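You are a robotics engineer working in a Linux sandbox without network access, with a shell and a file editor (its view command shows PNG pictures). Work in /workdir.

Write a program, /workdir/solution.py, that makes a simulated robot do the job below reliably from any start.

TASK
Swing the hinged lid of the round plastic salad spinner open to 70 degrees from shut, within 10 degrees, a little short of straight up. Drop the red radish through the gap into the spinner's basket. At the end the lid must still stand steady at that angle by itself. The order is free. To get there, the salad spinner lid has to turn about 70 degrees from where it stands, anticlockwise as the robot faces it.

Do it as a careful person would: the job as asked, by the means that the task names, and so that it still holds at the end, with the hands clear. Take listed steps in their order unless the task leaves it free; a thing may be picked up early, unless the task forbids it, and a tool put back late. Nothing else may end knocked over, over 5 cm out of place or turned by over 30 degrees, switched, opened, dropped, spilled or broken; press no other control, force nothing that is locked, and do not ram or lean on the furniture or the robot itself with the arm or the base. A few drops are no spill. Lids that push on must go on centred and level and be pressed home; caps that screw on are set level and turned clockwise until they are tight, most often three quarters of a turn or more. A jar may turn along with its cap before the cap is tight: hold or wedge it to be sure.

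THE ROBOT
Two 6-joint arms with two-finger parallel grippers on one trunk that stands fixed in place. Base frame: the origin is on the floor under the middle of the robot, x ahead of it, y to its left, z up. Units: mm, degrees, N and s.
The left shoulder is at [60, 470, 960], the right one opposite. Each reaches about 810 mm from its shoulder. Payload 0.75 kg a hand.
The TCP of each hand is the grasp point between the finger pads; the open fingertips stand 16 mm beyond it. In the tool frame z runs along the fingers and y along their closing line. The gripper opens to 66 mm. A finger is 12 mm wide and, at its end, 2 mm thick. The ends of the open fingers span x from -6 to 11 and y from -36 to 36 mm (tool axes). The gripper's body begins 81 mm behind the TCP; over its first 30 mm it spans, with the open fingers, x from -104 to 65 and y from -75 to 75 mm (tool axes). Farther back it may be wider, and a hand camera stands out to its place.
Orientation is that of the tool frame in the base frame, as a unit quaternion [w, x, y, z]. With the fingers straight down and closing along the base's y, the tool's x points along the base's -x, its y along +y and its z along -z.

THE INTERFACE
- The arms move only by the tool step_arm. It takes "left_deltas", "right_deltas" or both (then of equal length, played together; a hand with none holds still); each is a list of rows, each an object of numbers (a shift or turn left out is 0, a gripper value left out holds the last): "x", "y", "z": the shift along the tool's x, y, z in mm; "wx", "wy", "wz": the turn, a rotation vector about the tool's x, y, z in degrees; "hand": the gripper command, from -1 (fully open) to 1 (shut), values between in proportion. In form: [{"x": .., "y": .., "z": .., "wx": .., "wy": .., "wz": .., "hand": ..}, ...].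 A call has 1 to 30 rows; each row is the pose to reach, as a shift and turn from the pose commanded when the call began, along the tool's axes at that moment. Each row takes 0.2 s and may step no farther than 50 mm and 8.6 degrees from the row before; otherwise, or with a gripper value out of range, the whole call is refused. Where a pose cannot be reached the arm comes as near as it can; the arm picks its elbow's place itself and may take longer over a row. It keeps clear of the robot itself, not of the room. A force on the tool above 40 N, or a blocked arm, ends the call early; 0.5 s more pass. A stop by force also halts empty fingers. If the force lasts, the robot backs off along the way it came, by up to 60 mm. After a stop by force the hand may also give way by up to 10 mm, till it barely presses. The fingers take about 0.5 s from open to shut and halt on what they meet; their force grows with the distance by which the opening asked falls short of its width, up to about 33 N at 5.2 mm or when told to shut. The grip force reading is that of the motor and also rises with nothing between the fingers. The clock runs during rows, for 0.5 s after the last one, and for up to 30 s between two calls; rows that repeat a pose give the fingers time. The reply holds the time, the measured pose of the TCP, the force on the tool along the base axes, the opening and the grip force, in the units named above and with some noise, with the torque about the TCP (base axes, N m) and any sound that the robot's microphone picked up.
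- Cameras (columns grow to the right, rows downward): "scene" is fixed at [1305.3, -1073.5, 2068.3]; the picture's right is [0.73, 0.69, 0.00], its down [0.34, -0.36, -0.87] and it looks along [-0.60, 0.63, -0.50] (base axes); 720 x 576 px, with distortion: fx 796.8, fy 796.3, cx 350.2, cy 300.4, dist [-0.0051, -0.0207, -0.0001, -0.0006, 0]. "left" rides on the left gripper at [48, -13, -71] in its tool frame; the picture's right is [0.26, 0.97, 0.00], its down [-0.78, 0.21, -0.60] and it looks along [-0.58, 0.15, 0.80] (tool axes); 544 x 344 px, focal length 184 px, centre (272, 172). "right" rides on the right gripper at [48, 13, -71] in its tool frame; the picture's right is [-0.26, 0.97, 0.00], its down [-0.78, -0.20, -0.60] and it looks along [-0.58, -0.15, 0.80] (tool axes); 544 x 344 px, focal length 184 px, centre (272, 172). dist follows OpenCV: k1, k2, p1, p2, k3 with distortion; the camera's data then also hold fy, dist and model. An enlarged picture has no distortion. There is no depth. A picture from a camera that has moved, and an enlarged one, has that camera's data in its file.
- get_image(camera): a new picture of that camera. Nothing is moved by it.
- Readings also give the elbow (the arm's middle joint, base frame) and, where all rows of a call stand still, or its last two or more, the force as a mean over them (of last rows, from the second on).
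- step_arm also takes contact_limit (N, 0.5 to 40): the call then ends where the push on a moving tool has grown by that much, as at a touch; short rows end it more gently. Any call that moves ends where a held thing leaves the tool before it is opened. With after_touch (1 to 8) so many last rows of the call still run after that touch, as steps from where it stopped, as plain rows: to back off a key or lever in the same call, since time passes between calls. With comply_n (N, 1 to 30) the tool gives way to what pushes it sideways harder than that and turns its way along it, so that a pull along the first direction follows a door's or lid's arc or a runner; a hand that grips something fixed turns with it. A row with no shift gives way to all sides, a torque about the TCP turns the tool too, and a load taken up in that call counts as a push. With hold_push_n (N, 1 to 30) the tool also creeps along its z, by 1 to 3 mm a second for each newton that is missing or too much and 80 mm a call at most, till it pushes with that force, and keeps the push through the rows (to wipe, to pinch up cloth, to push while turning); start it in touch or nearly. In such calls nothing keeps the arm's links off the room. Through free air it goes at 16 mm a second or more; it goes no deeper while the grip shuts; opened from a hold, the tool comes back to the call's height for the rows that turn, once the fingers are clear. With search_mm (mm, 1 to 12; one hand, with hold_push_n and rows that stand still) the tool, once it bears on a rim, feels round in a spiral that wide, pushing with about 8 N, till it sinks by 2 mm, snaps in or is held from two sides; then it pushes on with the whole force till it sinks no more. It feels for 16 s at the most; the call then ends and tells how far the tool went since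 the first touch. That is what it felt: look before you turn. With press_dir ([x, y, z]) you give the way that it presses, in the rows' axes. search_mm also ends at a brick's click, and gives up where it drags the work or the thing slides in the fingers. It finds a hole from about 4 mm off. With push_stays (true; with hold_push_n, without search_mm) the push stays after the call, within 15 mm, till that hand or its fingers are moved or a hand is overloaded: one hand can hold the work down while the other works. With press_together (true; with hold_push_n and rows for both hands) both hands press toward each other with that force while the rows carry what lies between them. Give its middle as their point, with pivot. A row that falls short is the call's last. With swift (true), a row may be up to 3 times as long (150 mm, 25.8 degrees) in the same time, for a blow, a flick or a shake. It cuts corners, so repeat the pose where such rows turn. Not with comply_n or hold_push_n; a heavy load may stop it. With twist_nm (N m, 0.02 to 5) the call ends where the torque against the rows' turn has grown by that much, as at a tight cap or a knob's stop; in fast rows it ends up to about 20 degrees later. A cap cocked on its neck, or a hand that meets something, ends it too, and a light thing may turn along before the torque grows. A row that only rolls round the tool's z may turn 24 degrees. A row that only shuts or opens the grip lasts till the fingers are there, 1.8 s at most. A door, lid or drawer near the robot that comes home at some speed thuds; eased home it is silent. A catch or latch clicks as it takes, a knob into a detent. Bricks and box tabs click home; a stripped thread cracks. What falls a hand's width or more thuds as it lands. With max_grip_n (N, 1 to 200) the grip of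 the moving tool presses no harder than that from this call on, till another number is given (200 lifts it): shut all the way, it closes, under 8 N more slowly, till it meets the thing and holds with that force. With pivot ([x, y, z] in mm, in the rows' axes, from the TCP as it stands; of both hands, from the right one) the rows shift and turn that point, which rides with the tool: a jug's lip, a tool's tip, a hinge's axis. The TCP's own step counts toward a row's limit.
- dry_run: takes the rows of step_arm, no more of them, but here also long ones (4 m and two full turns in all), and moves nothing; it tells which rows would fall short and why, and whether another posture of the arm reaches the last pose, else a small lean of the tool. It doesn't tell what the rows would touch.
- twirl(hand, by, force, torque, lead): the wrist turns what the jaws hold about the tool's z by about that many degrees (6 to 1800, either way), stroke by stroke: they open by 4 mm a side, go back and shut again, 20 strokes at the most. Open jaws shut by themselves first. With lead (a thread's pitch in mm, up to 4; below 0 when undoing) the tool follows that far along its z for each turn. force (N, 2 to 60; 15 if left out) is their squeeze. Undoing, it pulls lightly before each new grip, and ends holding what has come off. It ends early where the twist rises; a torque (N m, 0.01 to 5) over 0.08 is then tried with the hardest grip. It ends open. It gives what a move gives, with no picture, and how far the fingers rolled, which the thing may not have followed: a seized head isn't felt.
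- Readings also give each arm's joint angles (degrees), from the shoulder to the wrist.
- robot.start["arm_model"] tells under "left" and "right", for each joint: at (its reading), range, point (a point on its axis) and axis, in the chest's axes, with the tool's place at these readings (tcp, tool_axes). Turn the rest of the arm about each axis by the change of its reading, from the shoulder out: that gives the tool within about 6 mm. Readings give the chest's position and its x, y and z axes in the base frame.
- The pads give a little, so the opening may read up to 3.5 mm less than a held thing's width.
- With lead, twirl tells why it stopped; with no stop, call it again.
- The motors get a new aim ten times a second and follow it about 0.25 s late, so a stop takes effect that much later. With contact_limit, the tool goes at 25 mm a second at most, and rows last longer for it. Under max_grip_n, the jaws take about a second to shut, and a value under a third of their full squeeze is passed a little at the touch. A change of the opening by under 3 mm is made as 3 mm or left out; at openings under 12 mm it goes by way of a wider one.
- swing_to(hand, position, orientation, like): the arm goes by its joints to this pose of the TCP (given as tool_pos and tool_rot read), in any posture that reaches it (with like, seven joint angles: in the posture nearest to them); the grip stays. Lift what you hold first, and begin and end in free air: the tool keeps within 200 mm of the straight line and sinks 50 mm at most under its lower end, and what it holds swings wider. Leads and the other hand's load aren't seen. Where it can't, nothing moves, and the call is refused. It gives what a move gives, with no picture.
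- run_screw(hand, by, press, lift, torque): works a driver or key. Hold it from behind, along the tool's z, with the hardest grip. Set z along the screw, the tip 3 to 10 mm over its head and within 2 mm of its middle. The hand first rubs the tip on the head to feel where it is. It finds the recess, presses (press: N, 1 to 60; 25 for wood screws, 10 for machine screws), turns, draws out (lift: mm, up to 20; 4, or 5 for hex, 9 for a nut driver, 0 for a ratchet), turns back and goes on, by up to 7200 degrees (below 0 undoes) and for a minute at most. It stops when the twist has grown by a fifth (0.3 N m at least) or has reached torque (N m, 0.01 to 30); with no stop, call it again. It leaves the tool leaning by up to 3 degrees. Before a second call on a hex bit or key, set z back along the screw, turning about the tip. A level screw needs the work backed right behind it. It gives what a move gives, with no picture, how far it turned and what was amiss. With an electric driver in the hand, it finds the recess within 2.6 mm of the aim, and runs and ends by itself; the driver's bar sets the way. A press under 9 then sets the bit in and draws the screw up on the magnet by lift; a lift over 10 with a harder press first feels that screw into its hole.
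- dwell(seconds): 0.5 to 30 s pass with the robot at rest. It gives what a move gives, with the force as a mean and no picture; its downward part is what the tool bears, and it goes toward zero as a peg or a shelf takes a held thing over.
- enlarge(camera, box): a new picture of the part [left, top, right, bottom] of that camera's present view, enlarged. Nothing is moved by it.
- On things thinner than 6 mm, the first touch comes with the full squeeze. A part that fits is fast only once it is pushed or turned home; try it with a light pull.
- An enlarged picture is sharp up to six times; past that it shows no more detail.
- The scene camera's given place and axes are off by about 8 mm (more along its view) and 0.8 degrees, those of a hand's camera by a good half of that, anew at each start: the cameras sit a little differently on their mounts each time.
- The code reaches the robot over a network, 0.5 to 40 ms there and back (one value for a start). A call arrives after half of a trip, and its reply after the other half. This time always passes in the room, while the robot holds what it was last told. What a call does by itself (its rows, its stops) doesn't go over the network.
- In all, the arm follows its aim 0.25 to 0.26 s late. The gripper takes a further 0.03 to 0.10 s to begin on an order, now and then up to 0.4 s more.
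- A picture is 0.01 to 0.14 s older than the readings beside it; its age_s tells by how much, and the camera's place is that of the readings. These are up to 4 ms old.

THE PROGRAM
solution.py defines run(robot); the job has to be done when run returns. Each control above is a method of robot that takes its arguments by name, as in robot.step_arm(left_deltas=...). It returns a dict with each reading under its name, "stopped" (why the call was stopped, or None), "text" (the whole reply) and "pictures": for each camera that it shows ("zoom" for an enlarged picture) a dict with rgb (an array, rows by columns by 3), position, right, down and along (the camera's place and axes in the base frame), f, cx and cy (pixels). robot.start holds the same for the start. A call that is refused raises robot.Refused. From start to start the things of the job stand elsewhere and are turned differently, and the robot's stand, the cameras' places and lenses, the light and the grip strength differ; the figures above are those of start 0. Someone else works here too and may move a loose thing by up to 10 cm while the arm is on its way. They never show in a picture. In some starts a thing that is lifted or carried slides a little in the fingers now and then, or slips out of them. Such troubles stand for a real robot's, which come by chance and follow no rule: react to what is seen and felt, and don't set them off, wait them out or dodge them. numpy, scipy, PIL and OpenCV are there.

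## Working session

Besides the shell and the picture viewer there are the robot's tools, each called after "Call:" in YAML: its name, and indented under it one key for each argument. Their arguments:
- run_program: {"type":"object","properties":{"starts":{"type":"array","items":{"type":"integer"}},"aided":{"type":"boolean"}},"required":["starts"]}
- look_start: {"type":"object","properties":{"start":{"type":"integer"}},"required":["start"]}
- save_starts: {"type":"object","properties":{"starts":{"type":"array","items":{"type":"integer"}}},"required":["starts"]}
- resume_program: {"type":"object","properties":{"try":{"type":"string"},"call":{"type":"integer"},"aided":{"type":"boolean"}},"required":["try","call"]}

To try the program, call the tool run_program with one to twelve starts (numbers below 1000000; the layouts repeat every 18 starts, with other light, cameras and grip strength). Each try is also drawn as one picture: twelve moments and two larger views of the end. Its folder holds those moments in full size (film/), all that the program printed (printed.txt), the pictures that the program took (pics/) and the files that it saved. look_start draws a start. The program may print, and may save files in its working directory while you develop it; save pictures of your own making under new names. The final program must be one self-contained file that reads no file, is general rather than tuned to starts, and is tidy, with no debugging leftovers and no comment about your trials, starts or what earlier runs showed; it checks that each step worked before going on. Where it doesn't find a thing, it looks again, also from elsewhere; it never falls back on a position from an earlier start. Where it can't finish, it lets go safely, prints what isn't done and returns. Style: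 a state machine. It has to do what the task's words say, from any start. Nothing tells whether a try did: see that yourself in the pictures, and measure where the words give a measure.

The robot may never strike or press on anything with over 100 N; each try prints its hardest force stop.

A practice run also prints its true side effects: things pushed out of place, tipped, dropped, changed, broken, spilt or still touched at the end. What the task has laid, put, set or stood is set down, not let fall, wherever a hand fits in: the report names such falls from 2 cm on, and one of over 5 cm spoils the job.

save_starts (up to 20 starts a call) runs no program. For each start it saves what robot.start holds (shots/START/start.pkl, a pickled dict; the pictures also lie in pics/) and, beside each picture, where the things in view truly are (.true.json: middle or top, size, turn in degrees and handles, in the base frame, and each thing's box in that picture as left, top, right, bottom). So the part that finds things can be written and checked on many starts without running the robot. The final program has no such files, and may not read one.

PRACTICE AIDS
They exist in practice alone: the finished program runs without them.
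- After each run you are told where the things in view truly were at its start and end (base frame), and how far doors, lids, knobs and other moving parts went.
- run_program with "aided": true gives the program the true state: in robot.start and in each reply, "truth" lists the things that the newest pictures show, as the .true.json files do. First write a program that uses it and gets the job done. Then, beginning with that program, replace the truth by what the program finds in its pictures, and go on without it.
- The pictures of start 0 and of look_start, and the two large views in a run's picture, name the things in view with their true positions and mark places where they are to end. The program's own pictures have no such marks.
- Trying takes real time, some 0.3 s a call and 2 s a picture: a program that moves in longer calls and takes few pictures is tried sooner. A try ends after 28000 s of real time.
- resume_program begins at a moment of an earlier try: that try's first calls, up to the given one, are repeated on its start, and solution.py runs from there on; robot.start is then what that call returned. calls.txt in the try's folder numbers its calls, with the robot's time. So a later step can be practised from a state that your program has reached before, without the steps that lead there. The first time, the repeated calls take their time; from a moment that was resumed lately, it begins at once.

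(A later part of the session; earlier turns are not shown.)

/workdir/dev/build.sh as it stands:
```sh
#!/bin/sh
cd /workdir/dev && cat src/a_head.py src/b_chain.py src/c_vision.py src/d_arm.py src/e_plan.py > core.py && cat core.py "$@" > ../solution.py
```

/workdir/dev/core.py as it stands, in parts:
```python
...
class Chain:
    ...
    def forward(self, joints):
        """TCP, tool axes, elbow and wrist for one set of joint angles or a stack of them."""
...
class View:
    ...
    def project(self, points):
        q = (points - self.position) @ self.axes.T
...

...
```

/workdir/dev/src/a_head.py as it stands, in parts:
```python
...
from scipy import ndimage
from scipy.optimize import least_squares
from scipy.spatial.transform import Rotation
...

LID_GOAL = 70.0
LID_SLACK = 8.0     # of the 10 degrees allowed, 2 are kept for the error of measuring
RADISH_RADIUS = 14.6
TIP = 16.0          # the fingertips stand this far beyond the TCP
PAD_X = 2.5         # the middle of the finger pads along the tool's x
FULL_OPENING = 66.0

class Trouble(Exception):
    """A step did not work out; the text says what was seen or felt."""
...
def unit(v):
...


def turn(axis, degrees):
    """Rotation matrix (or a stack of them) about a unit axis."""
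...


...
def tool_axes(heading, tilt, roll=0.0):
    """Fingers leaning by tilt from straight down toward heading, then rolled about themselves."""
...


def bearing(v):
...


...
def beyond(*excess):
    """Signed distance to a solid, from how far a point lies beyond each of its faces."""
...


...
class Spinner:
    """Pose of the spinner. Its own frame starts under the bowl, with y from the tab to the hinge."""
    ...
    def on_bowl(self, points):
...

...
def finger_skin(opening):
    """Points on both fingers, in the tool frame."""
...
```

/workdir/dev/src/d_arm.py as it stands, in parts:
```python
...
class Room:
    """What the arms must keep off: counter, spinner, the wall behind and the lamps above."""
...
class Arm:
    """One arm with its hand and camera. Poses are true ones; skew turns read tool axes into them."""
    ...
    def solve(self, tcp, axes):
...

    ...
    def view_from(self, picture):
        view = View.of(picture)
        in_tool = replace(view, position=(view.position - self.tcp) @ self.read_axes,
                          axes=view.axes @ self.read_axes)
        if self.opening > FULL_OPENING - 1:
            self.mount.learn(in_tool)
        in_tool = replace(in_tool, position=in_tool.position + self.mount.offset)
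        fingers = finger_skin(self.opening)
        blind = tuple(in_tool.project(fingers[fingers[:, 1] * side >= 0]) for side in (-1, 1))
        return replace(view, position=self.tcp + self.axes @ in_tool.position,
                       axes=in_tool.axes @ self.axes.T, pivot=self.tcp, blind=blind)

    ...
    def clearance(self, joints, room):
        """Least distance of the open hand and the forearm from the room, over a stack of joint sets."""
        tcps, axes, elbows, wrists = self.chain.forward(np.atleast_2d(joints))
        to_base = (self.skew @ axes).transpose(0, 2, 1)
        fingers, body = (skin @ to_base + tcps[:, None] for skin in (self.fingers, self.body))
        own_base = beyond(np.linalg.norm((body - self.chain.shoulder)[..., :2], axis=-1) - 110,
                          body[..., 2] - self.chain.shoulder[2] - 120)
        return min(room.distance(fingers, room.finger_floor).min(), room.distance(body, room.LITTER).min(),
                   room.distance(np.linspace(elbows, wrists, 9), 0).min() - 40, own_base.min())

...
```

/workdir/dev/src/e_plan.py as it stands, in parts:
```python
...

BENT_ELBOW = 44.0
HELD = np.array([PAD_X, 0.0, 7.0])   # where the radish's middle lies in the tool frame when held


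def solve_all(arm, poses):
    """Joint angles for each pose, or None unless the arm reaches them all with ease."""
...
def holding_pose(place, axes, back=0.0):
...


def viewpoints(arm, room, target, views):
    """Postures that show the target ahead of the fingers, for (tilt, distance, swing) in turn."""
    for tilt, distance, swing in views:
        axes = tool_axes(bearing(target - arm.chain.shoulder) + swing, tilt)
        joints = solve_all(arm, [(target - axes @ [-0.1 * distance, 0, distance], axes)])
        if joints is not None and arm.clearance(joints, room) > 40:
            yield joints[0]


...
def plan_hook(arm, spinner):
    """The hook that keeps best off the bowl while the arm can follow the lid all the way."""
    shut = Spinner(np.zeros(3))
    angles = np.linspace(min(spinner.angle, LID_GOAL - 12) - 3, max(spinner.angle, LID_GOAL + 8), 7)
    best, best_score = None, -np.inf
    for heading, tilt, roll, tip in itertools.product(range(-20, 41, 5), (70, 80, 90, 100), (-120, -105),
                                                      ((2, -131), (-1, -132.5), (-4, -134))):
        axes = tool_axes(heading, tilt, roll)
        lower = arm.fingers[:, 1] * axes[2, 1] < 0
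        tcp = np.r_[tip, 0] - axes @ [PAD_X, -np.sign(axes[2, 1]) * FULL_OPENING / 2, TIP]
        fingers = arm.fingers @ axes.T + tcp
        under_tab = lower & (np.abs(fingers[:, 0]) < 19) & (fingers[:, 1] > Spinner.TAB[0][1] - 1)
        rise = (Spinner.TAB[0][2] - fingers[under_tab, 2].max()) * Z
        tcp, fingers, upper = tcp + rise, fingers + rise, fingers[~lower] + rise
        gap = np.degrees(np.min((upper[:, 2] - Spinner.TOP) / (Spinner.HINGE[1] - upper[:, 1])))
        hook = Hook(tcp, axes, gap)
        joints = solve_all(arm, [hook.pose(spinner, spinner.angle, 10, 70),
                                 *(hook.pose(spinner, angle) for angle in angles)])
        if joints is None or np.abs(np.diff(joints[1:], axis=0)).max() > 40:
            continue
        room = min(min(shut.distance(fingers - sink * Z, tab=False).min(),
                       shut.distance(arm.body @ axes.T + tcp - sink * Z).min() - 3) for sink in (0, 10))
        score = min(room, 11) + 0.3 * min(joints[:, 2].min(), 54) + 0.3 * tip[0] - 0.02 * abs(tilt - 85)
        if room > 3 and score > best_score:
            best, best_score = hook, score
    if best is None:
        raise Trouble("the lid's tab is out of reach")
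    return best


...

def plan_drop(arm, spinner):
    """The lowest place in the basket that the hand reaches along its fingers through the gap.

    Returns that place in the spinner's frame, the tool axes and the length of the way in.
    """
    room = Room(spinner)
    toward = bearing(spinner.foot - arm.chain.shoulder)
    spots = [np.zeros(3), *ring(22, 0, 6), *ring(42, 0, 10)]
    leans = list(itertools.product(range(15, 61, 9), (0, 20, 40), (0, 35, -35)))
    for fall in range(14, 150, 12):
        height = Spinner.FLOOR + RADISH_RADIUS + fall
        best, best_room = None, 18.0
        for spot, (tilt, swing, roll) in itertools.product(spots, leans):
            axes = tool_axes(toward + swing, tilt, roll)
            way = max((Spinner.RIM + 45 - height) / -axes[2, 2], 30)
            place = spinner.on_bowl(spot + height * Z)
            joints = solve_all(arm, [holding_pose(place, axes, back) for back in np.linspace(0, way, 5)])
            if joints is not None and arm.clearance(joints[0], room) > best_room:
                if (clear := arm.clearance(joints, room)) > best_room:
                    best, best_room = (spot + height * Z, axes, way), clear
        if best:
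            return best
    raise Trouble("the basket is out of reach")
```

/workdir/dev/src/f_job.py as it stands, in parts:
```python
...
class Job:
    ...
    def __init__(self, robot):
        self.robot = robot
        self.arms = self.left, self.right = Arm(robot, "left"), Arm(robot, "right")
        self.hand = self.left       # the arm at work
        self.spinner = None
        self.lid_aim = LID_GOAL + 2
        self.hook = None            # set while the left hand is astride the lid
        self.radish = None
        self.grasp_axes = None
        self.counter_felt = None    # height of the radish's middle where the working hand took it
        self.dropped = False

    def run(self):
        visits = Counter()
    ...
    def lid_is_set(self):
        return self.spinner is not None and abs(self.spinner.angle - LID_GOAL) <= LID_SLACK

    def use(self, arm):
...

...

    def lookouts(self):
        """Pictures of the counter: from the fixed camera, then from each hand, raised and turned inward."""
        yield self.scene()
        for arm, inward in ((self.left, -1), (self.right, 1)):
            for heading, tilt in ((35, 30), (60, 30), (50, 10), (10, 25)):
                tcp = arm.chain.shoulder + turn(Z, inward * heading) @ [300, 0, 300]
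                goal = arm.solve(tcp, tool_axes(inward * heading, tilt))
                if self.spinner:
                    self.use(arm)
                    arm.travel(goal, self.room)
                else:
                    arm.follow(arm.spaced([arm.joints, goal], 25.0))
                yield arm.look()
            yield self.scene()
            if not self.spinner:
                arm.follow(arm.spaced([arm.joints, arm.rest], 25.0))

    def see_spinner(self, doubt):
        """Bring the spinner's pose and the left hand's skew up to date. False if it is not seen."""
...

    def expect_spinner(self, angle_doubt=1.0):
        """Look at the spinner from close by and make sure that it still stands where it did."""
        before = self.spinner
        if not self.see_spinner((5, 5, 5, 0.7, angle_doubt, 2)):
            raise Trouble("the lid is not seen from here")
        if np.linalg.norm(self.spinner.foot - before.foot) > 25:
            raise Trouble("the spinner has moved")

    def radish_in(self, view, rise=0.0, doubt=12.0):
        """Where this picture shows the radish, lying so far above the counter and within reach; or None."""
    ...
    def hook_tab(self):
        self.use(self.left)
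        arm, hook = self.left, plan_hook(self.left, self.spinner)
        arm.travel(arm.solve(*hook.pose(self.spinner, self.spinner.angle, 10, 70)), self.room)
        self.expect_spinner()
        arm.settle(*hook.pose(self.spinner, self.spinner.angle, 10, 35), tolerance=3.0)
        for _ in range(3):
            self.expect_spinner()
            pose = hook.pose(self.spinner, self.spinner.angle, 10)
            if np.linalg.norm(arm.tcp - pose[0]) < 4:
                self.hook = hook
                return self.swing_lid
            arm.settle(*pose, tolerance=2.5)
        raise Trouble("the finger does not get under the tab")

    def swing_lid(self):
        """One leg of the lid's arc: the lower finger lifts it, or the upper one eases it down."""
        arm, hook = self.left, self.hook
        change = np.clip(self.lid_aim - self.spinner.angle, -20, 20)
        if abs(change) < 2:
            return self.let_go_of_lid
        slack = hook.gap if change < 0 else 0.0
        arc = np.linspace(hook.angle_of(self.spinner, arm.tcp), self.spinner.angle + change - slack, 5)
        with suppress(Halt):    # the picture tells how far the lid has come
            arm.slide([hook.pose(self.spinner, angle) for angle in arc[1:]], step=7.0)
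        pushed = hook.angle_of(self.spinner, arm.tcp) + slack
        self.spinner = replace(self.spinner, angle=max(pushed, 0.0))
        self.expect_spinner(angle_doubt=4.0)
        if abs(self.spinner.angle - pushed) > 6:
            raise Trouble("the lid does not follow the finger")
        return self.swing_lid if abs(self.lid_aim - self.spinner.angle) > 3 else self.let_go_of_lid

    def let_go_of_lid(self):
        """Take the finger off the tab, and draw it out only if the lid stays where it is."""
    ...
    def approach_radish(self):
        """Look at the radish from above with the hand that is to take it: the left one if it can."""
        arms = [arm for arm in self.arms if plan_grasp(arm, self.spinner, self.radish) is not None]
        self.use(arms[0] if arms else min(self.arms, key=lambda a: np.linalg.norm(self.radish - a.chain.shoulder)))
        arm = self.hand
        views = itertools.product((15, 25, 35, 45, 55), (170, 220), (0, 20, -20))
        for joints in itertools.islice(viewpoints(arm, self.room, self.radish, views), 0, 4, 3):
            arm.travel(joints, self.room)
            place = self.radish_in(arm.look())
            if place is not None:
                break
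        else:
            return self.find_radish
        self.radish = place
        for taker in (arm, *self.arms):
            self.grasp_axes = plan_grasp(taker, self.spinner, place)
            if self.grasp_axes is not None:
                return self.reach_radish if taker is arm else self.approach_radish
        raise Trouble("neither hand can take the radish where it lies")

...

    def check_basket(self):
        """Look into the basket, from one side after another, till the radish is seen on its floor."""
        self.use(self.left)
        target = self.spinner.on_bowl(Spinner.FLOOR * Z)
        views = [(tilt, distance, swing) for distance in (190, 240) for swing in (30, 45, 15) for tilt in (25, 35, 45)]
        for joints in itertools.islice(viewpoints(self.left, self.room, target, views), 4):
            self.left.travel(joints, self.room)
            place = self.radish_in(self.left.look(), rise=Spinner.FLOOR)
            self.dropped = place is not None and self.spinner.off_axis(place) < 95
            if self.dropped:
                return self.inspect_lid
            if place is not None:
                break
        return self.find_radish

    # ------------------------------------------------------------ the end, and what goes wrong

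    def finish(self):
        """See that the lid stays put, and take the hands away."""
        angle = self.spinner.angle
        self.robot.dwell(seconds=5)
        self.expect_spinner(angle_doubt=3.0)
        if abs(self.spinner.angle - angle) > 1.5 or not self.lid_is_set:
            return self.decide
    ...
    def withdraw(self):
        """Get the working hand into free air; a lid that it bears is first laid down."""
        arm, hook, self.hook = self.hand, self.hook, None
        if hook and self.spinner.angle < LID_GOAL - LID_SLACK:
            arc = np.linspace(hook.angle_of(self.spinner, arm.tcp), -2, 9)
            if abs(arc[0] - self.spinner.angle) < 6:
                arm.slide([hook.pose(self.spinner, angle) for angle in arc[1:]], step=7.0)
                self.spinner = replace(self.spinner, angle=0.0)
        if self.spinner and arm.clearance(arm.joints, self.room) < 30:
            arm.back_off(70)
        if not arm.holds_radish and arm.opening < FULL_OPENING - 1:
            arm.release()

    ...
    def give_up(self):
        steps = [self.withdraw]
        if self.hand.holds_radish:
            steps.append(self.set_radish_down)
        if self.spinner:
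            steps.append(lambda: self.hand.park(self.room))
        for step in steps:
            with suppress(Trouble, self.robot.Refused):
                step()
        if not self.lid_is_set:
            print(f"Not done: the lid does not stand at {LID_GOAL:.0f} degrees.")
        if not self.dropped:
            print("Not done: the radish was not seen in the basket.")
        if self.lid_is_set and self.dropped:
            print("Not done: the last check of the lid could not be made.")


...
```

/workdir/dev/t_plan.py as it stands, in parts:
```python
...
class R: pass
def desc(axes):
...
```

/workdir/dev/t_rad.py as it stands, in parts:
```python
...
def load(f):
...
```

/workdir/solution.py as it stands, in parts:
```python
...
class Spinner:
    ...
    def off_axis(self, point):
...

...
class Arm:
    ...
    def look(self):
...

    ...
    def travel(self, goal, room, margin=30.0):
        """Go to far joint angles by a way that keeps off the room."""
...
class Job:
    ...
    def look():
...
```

View /workdir/v/a.png

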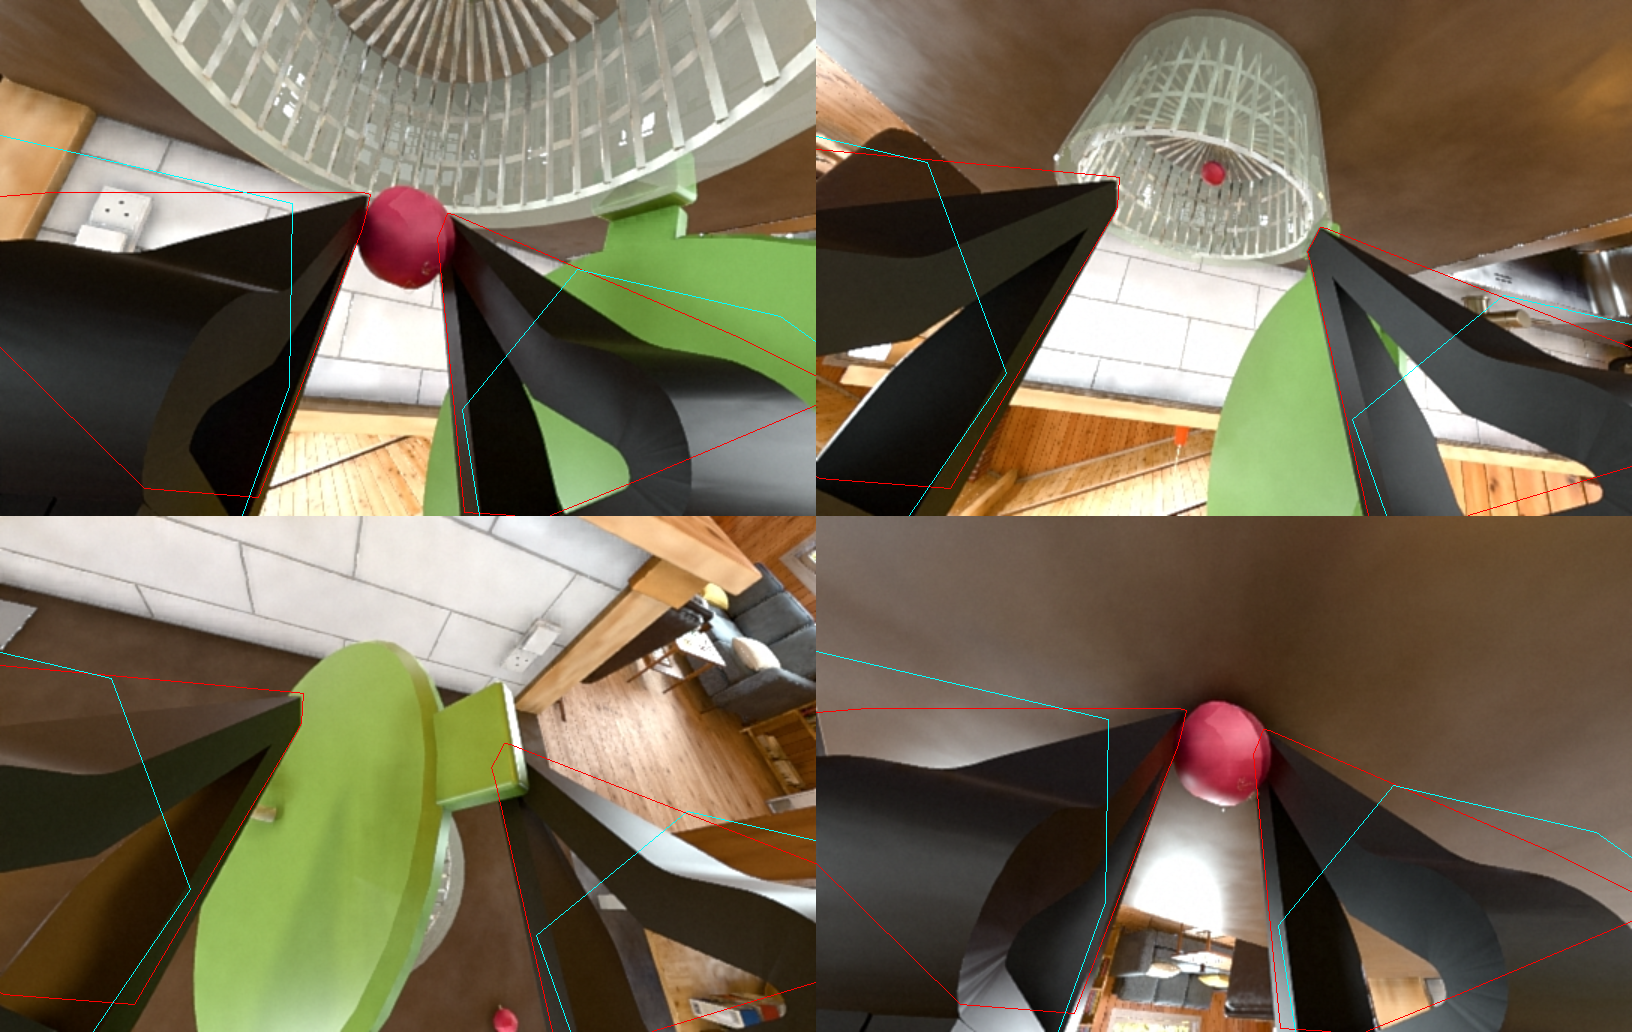

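```bash
cd /workdir/dev && python - <<'E'
import re
def sub(path, old, new, count=1):
    s=open(path).read()
    assert s.count(old)>=1, (path, old)
    assert count!=1 or s.count(old)==1, (path, old, s.count(old))
    open(path,'w').write(s.replace(old,new))
A,D,E,F='src/a_head.py','src/d_arm.py','src/e_plan.py','src/f_job.py'
sub(A,'from scipy.optimize import least_squares','from scipy.optimize import differential_evolution, least_squares')
sub(A,'''LID_GOAL = 70.0
LID_SLACK = 8.0     # of the 10 degrees allowed, 2 are kept for the error of measuring
''','''LID_AIM = 73.0                  # within 70 +- 10, on the side where the lid's weight pulls less
LID_LOW, LID_HIGH = 67.0, 78.0  # measured angles that count as done
''')
sub(A,'''TIP = 16.0          # the fingertips stand this far beyond the TCP
PAD_X = 2.5         # the middle of the finger pads along the tool's x
''','''TIP = 16.0                      # the fingertips stand this far beyond the TCP
PAD_X = 2.5                     # the middle of the finger pads along the tool's x
''')
sub(D,'''        fingers = finger_skin(self.opening)
        blind = tuple(in_tool.project(fingers[fingers[:, 1] * side >= 0]) for side in (-1, 1))
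''','''        fingers, (height, width) = finger_skin(self.opening), view.rgb.shape[:2]
        blind = tuple(np.vstack([in_tool.project(fingers[fingers[:, 1] * side >= 0]), corner])
                      for side, corner in ((-1, (0, height)), (1, (width, height))))
''')
sub(D,'room.distance(np.linspace(elbows, wrists, 9), 0).min() - 40','room.distance(np.linspace(elbows, wrists, 9), 0).min() - 36')
sub(D,'''        own_base = beyond(''','''        wrists = tcps + self.chain.wrist_in_tool @ to_base
        own_base = beyond(''')
sub(D,'tcps, axes, elbows, wrists = self.chain.forward(np.atleast_2d(joints))','tcps, axes, elbows, _ = self.chain.forward(np.atleast_2d(joints))')
sub(E,'''def viewpoints(arm, room, target, views):
    """Postures that show the target ahead of the fingers, for (tilt, distance, swing) in turn."""
    for tilt, distance, swing in views:
        axes = tool_axes(bearing(target - arm.chain.shoulder) + swing, tilt)
        joints = solve_all(arm, [(target - axes @ [-0.1 * distance, 0, distance], axes)])
''','''def viewpoints(arm, room, target, views, roll=0.0, aside=0.1):
    """Postures that show the target past the fingers, for (tilt, distance, swing) in turn."""
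    for tilt, distance, swing in views:
        axes = tool_axes(bearing(target - arm.chain.shoulder) + swing, tilt, roll)
        joints = solve_all(arm, [(target - distance * axes @ unit([-aside, 0, 1]), axes)])
''')
sub(E,'np.linspace(min(spinner.angle, LID_GOAL - 12) - 3, max(spinner.angle, LID_GOAL + 8), 7)','np.linspace(min(spinner.angle, LID_LOW - 9) - 3, max(spinner.angle, LID_HIGH), 7)')
s=open(E).read()
s=s[:s.index('def plan_drop')]+'''def plan_drop(arm, spinner):
    """A low place near the basket's middle that the hand reaches along its fingers through the gap.

    Returns that place in the spinner's frame, the tool axes and the length of the way in.
    """
    room = Room(spinner)

    def unpack(choice):
        axes = tool_axes(*choice[3:])
        return choice[:3], axes, max((Spinner.RIM + 40 - choice[2]) / -axes[2, 2], 30)

    def shortfall(choice):
        spot, axes, way = unpack(choice)
        joints = [arm.solve(*holding_pose(spinner.on_bowl(spot), axes, back)) for back in np.linspace(0, way, 5)]
        if any(posture is None for posture in joints):
            return 200.0
        joints = np.array(joints)
        return max(DROP_MARGIN - arm.clearance(joints, room), 0) + max(BENT_ELBOW - joints[:, 2].min(), 0)

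    def cost(choice):
        return choice[2] + 0.8 * np.hypot(*choice[:2]) + 15 * shortfall(choice)

    toward = bearing(spinner.foot - arm.chain.shoulder)
    bounds = [(-45, 45), (-45, 45), (38, 160), (toward - 10, toward + 70), (10, 60), (-35, 35)]
    best = differential_evolution(cost, bounds, maxiter=45, popsize=8, seed=0, polish=False).x
    if shortfall(best) > 2:
        raise Trouble("the basket is out of reach")
    return unpack(best)
'''
s=s.replace('BENT_ELBOW = 44.0\n','BENT_ELBOW = 44.0\nDROP_MARGIN = 12.0\n')
open(E,'w').write(s)
E
./build.sh src/f_job.py trace.py; cat > t_drop3.py <<'E'
from t_plan import *
r=R(); r.start=pickle.load(open('/workdir/shots/0/start.pkl','rb')); L=Arm(r,'left')
for c in ((530,100),(580,150),(530,150),(580,200),(530,200)):
  for ang in (70,76):
    sp=Spinner(np.array([*c,910.])+[5,5,0],0,ang); t0=time.time()
    d=plan_drop(L,sp); qs=np.array([L.solve(*holding_pose(sp.on_bowl(d[0]),d[1],b)) for b in np.linspace(0,d[2],5)])
    print(c,ang,d[0],desc(d[1]),round(d[2]),'toward',round(bearing(sp.foot-L.chain.shoulder)),round(L.clearance(qs,Room(sp))),qs[0],round(time.time()-t0,1))
E
python t_drop3.py
```

```text
(530, 100) 70 [  2.   0. 111.] h11 t37 r-2 62 toward -38 13 [ 47.  37.  49. -32.  75.  63.] 4.1
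(530, 100) 76 [ 8.  4. 87.] h5 t31 r-9 87 toward -38 12 [ 44.  38.  50. -24.  73.  62.] 3.8
(580, 150) 70 [  4.  -7. 106.] h6 t34 r-5 66 toward -31 12 [ 39.  39.  45. -25.  72.  52.] 3.7
(580, 150) 76 [12.  9. 81.] h7 t31 r-6 93 toward -31 12 [ 36.  40.  47. -22.  71.  52.] 3.7
(530, 150) 70 [35.  9. 56.] h16 t33 r-7 124 toward -34 12 [ 40.  37.  58. -29.  68.  69.] 4.3
(530, 150) 76 [33.  1. 40.] h9 t28 r-11 137 toward -34 12 [ 38.  37.  58. -22.  66.  64.] 4.0
(580, 200) 70 [35. 14. 60.] h22 t33 r-4 121 toward -27 15 [ 33.  41.  50. -28.  71.  63.] 3.8
(580, 200) 76 [24.  4. 39.] h5 t24 r9 133 toward -27 12 [ 30.  40.  52. -15.  68.  29.] 3.6
(530, 200) 70 [14. 11. 47.] h29 t23 r6 124 toward -29 12 [ 35.  33.  63. -21.  75.  62.] 4.6
(530, 200) 76 [15.  3. 38.] h15 t19 r6 130 toward -29 12 [ 33.  33.  64. -15.  71.  45.] 5.2
```

```bash
cd /workdir/dev && python - <<'E'
def sub(path, old, new):
    s=open(path).read()
    assert s.count(old)==1, (path, old, s.count(old))
    open(path,'w').write(s.replace(old,new))
F='src/f_job.py'
sub(F,'self.lid_aim = LID_GOAL + 2','self.lid_aim = LID_AIM')
sub(F,'''        self.dropped = False

''','''        self.drop = None
        self.dropped = False

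''')
sub(F,'abs(self.spinner.angle - LID_GOAL) <= LID_SLACK','LID_LOW <= self.spinner.angle <= LID_HIGH')
sub(F,'''    def lookouts(self):''','''    def pictures_from(self, postures):
        for joints in postures:
            self.hand.travel(joints, self.room)
            yield self.hand.look()

    def lookouts(self):''')
sub(F,'''    def expect_spinner(self, angle_doubt=1.0):''','''    def expect_spinner(self, place_doubt=5.0, angle_doubt=1.0):''')
sub(F,'self.see_spinner((5, 5, 5, 0.7, angle_doubt, 2))','self.see_spinner((*[place_doubt] * 3, place_doubt / 7, angle_doubt, 2))')
sub(F,'''        self.spinner = replace(self.spinner, angle=max(pushed, 0.0))
        self.expect_spinner(angle_doubt=4.0)''','''        self.spinner = replace(self.spinner, angle=max(pushed, 0.0))
        self.expect_spinner(place_doubt=1.0, angle_doubt=4.0)''')
sub(F,'''        self.expect_spinner(angle_doubt=4.0)
        if self.spinner.angle < angle - 2:
            if self.lid_aim >= LID_GOAL + LID_SLACK - 1:
                raise Trouble("the lid does not stand by itself")
            self.lid_aim += 2.5
''','''        self.expect_spinner(place_doubt=1.0, angle_doubt=4.0)
        if self.spinner.angle < angle - 2:
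            if self.lid_aim + 2 > LID_HIGH:
                raise Trouble("the lid does not stand by itself")
            self.lid_aim += 2
''')
sub(F,'''        for joints in itertools.islice(viewpoints(arm, self.room, self.radish, views), 0, 4, 3):
            arm.travel(joints, self.room)
            place = self.radish_in(arm.look())
''','''        for view in self.pictures_from(itertools.islice(viewpoints(arm, self.room, self.radish, views), 0, 4, 3)):
            place = self.radish_in(view)
''')
sub(F,'''        self.expect_spinner()
        place = self.spinner.on_bowl(spot)''','''        self.expect_spinner(place_doubt=3.0)
        place = self.spinner.on_bowl(spot)''')
s=open(F).read()
a,b=s.index('    def check_basket'),s.index('    # ------------------------------------------------------------ the end')
s=s[:a]+'''    def check_basket(self):
        """Look into the basket, from where the hand is and then from above, till the radish is seen."""
        self.use(self.left)
        views = ((55, 240, 30), (55, 280, 15), (55, 200, 30))
        postures = viewpoints(self.left, self.room, self.spinner.on_bowl(Spinner.FLOOR * Z), views, -150, 1.0)
        for view in itertools.chain([self.left.look()], self.pictures_from(postures)):
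            place = self.radish_in(view, rise=Spinner.FLOOR)
            self.dropped = place is not None and self.spinner.off_axis(place) < 95
            if self.dropped:
                return self.inspect_lid
        return self.find_radish

'''+s[b:]
open(F,'w').write(s)
sub(F,'self.spinner.angle < LID_GOAL - LID_SLACK','self.spinner.angle < LID_LOW')
sub(F,'''f"Not done: the lid does not stand at {LID_GOAL:.0f} degrees."''','''"Not done: the lid does not stand at about 70 degrees."''')
E
grep -n "LID_GOAL\|LID_SLACK" src/*.py; ./build.sh src/f_job.py trace.py; python -c "import ast;ast.parse(open('/workdir/solution.py').read())"
```

```text
(no output)
```

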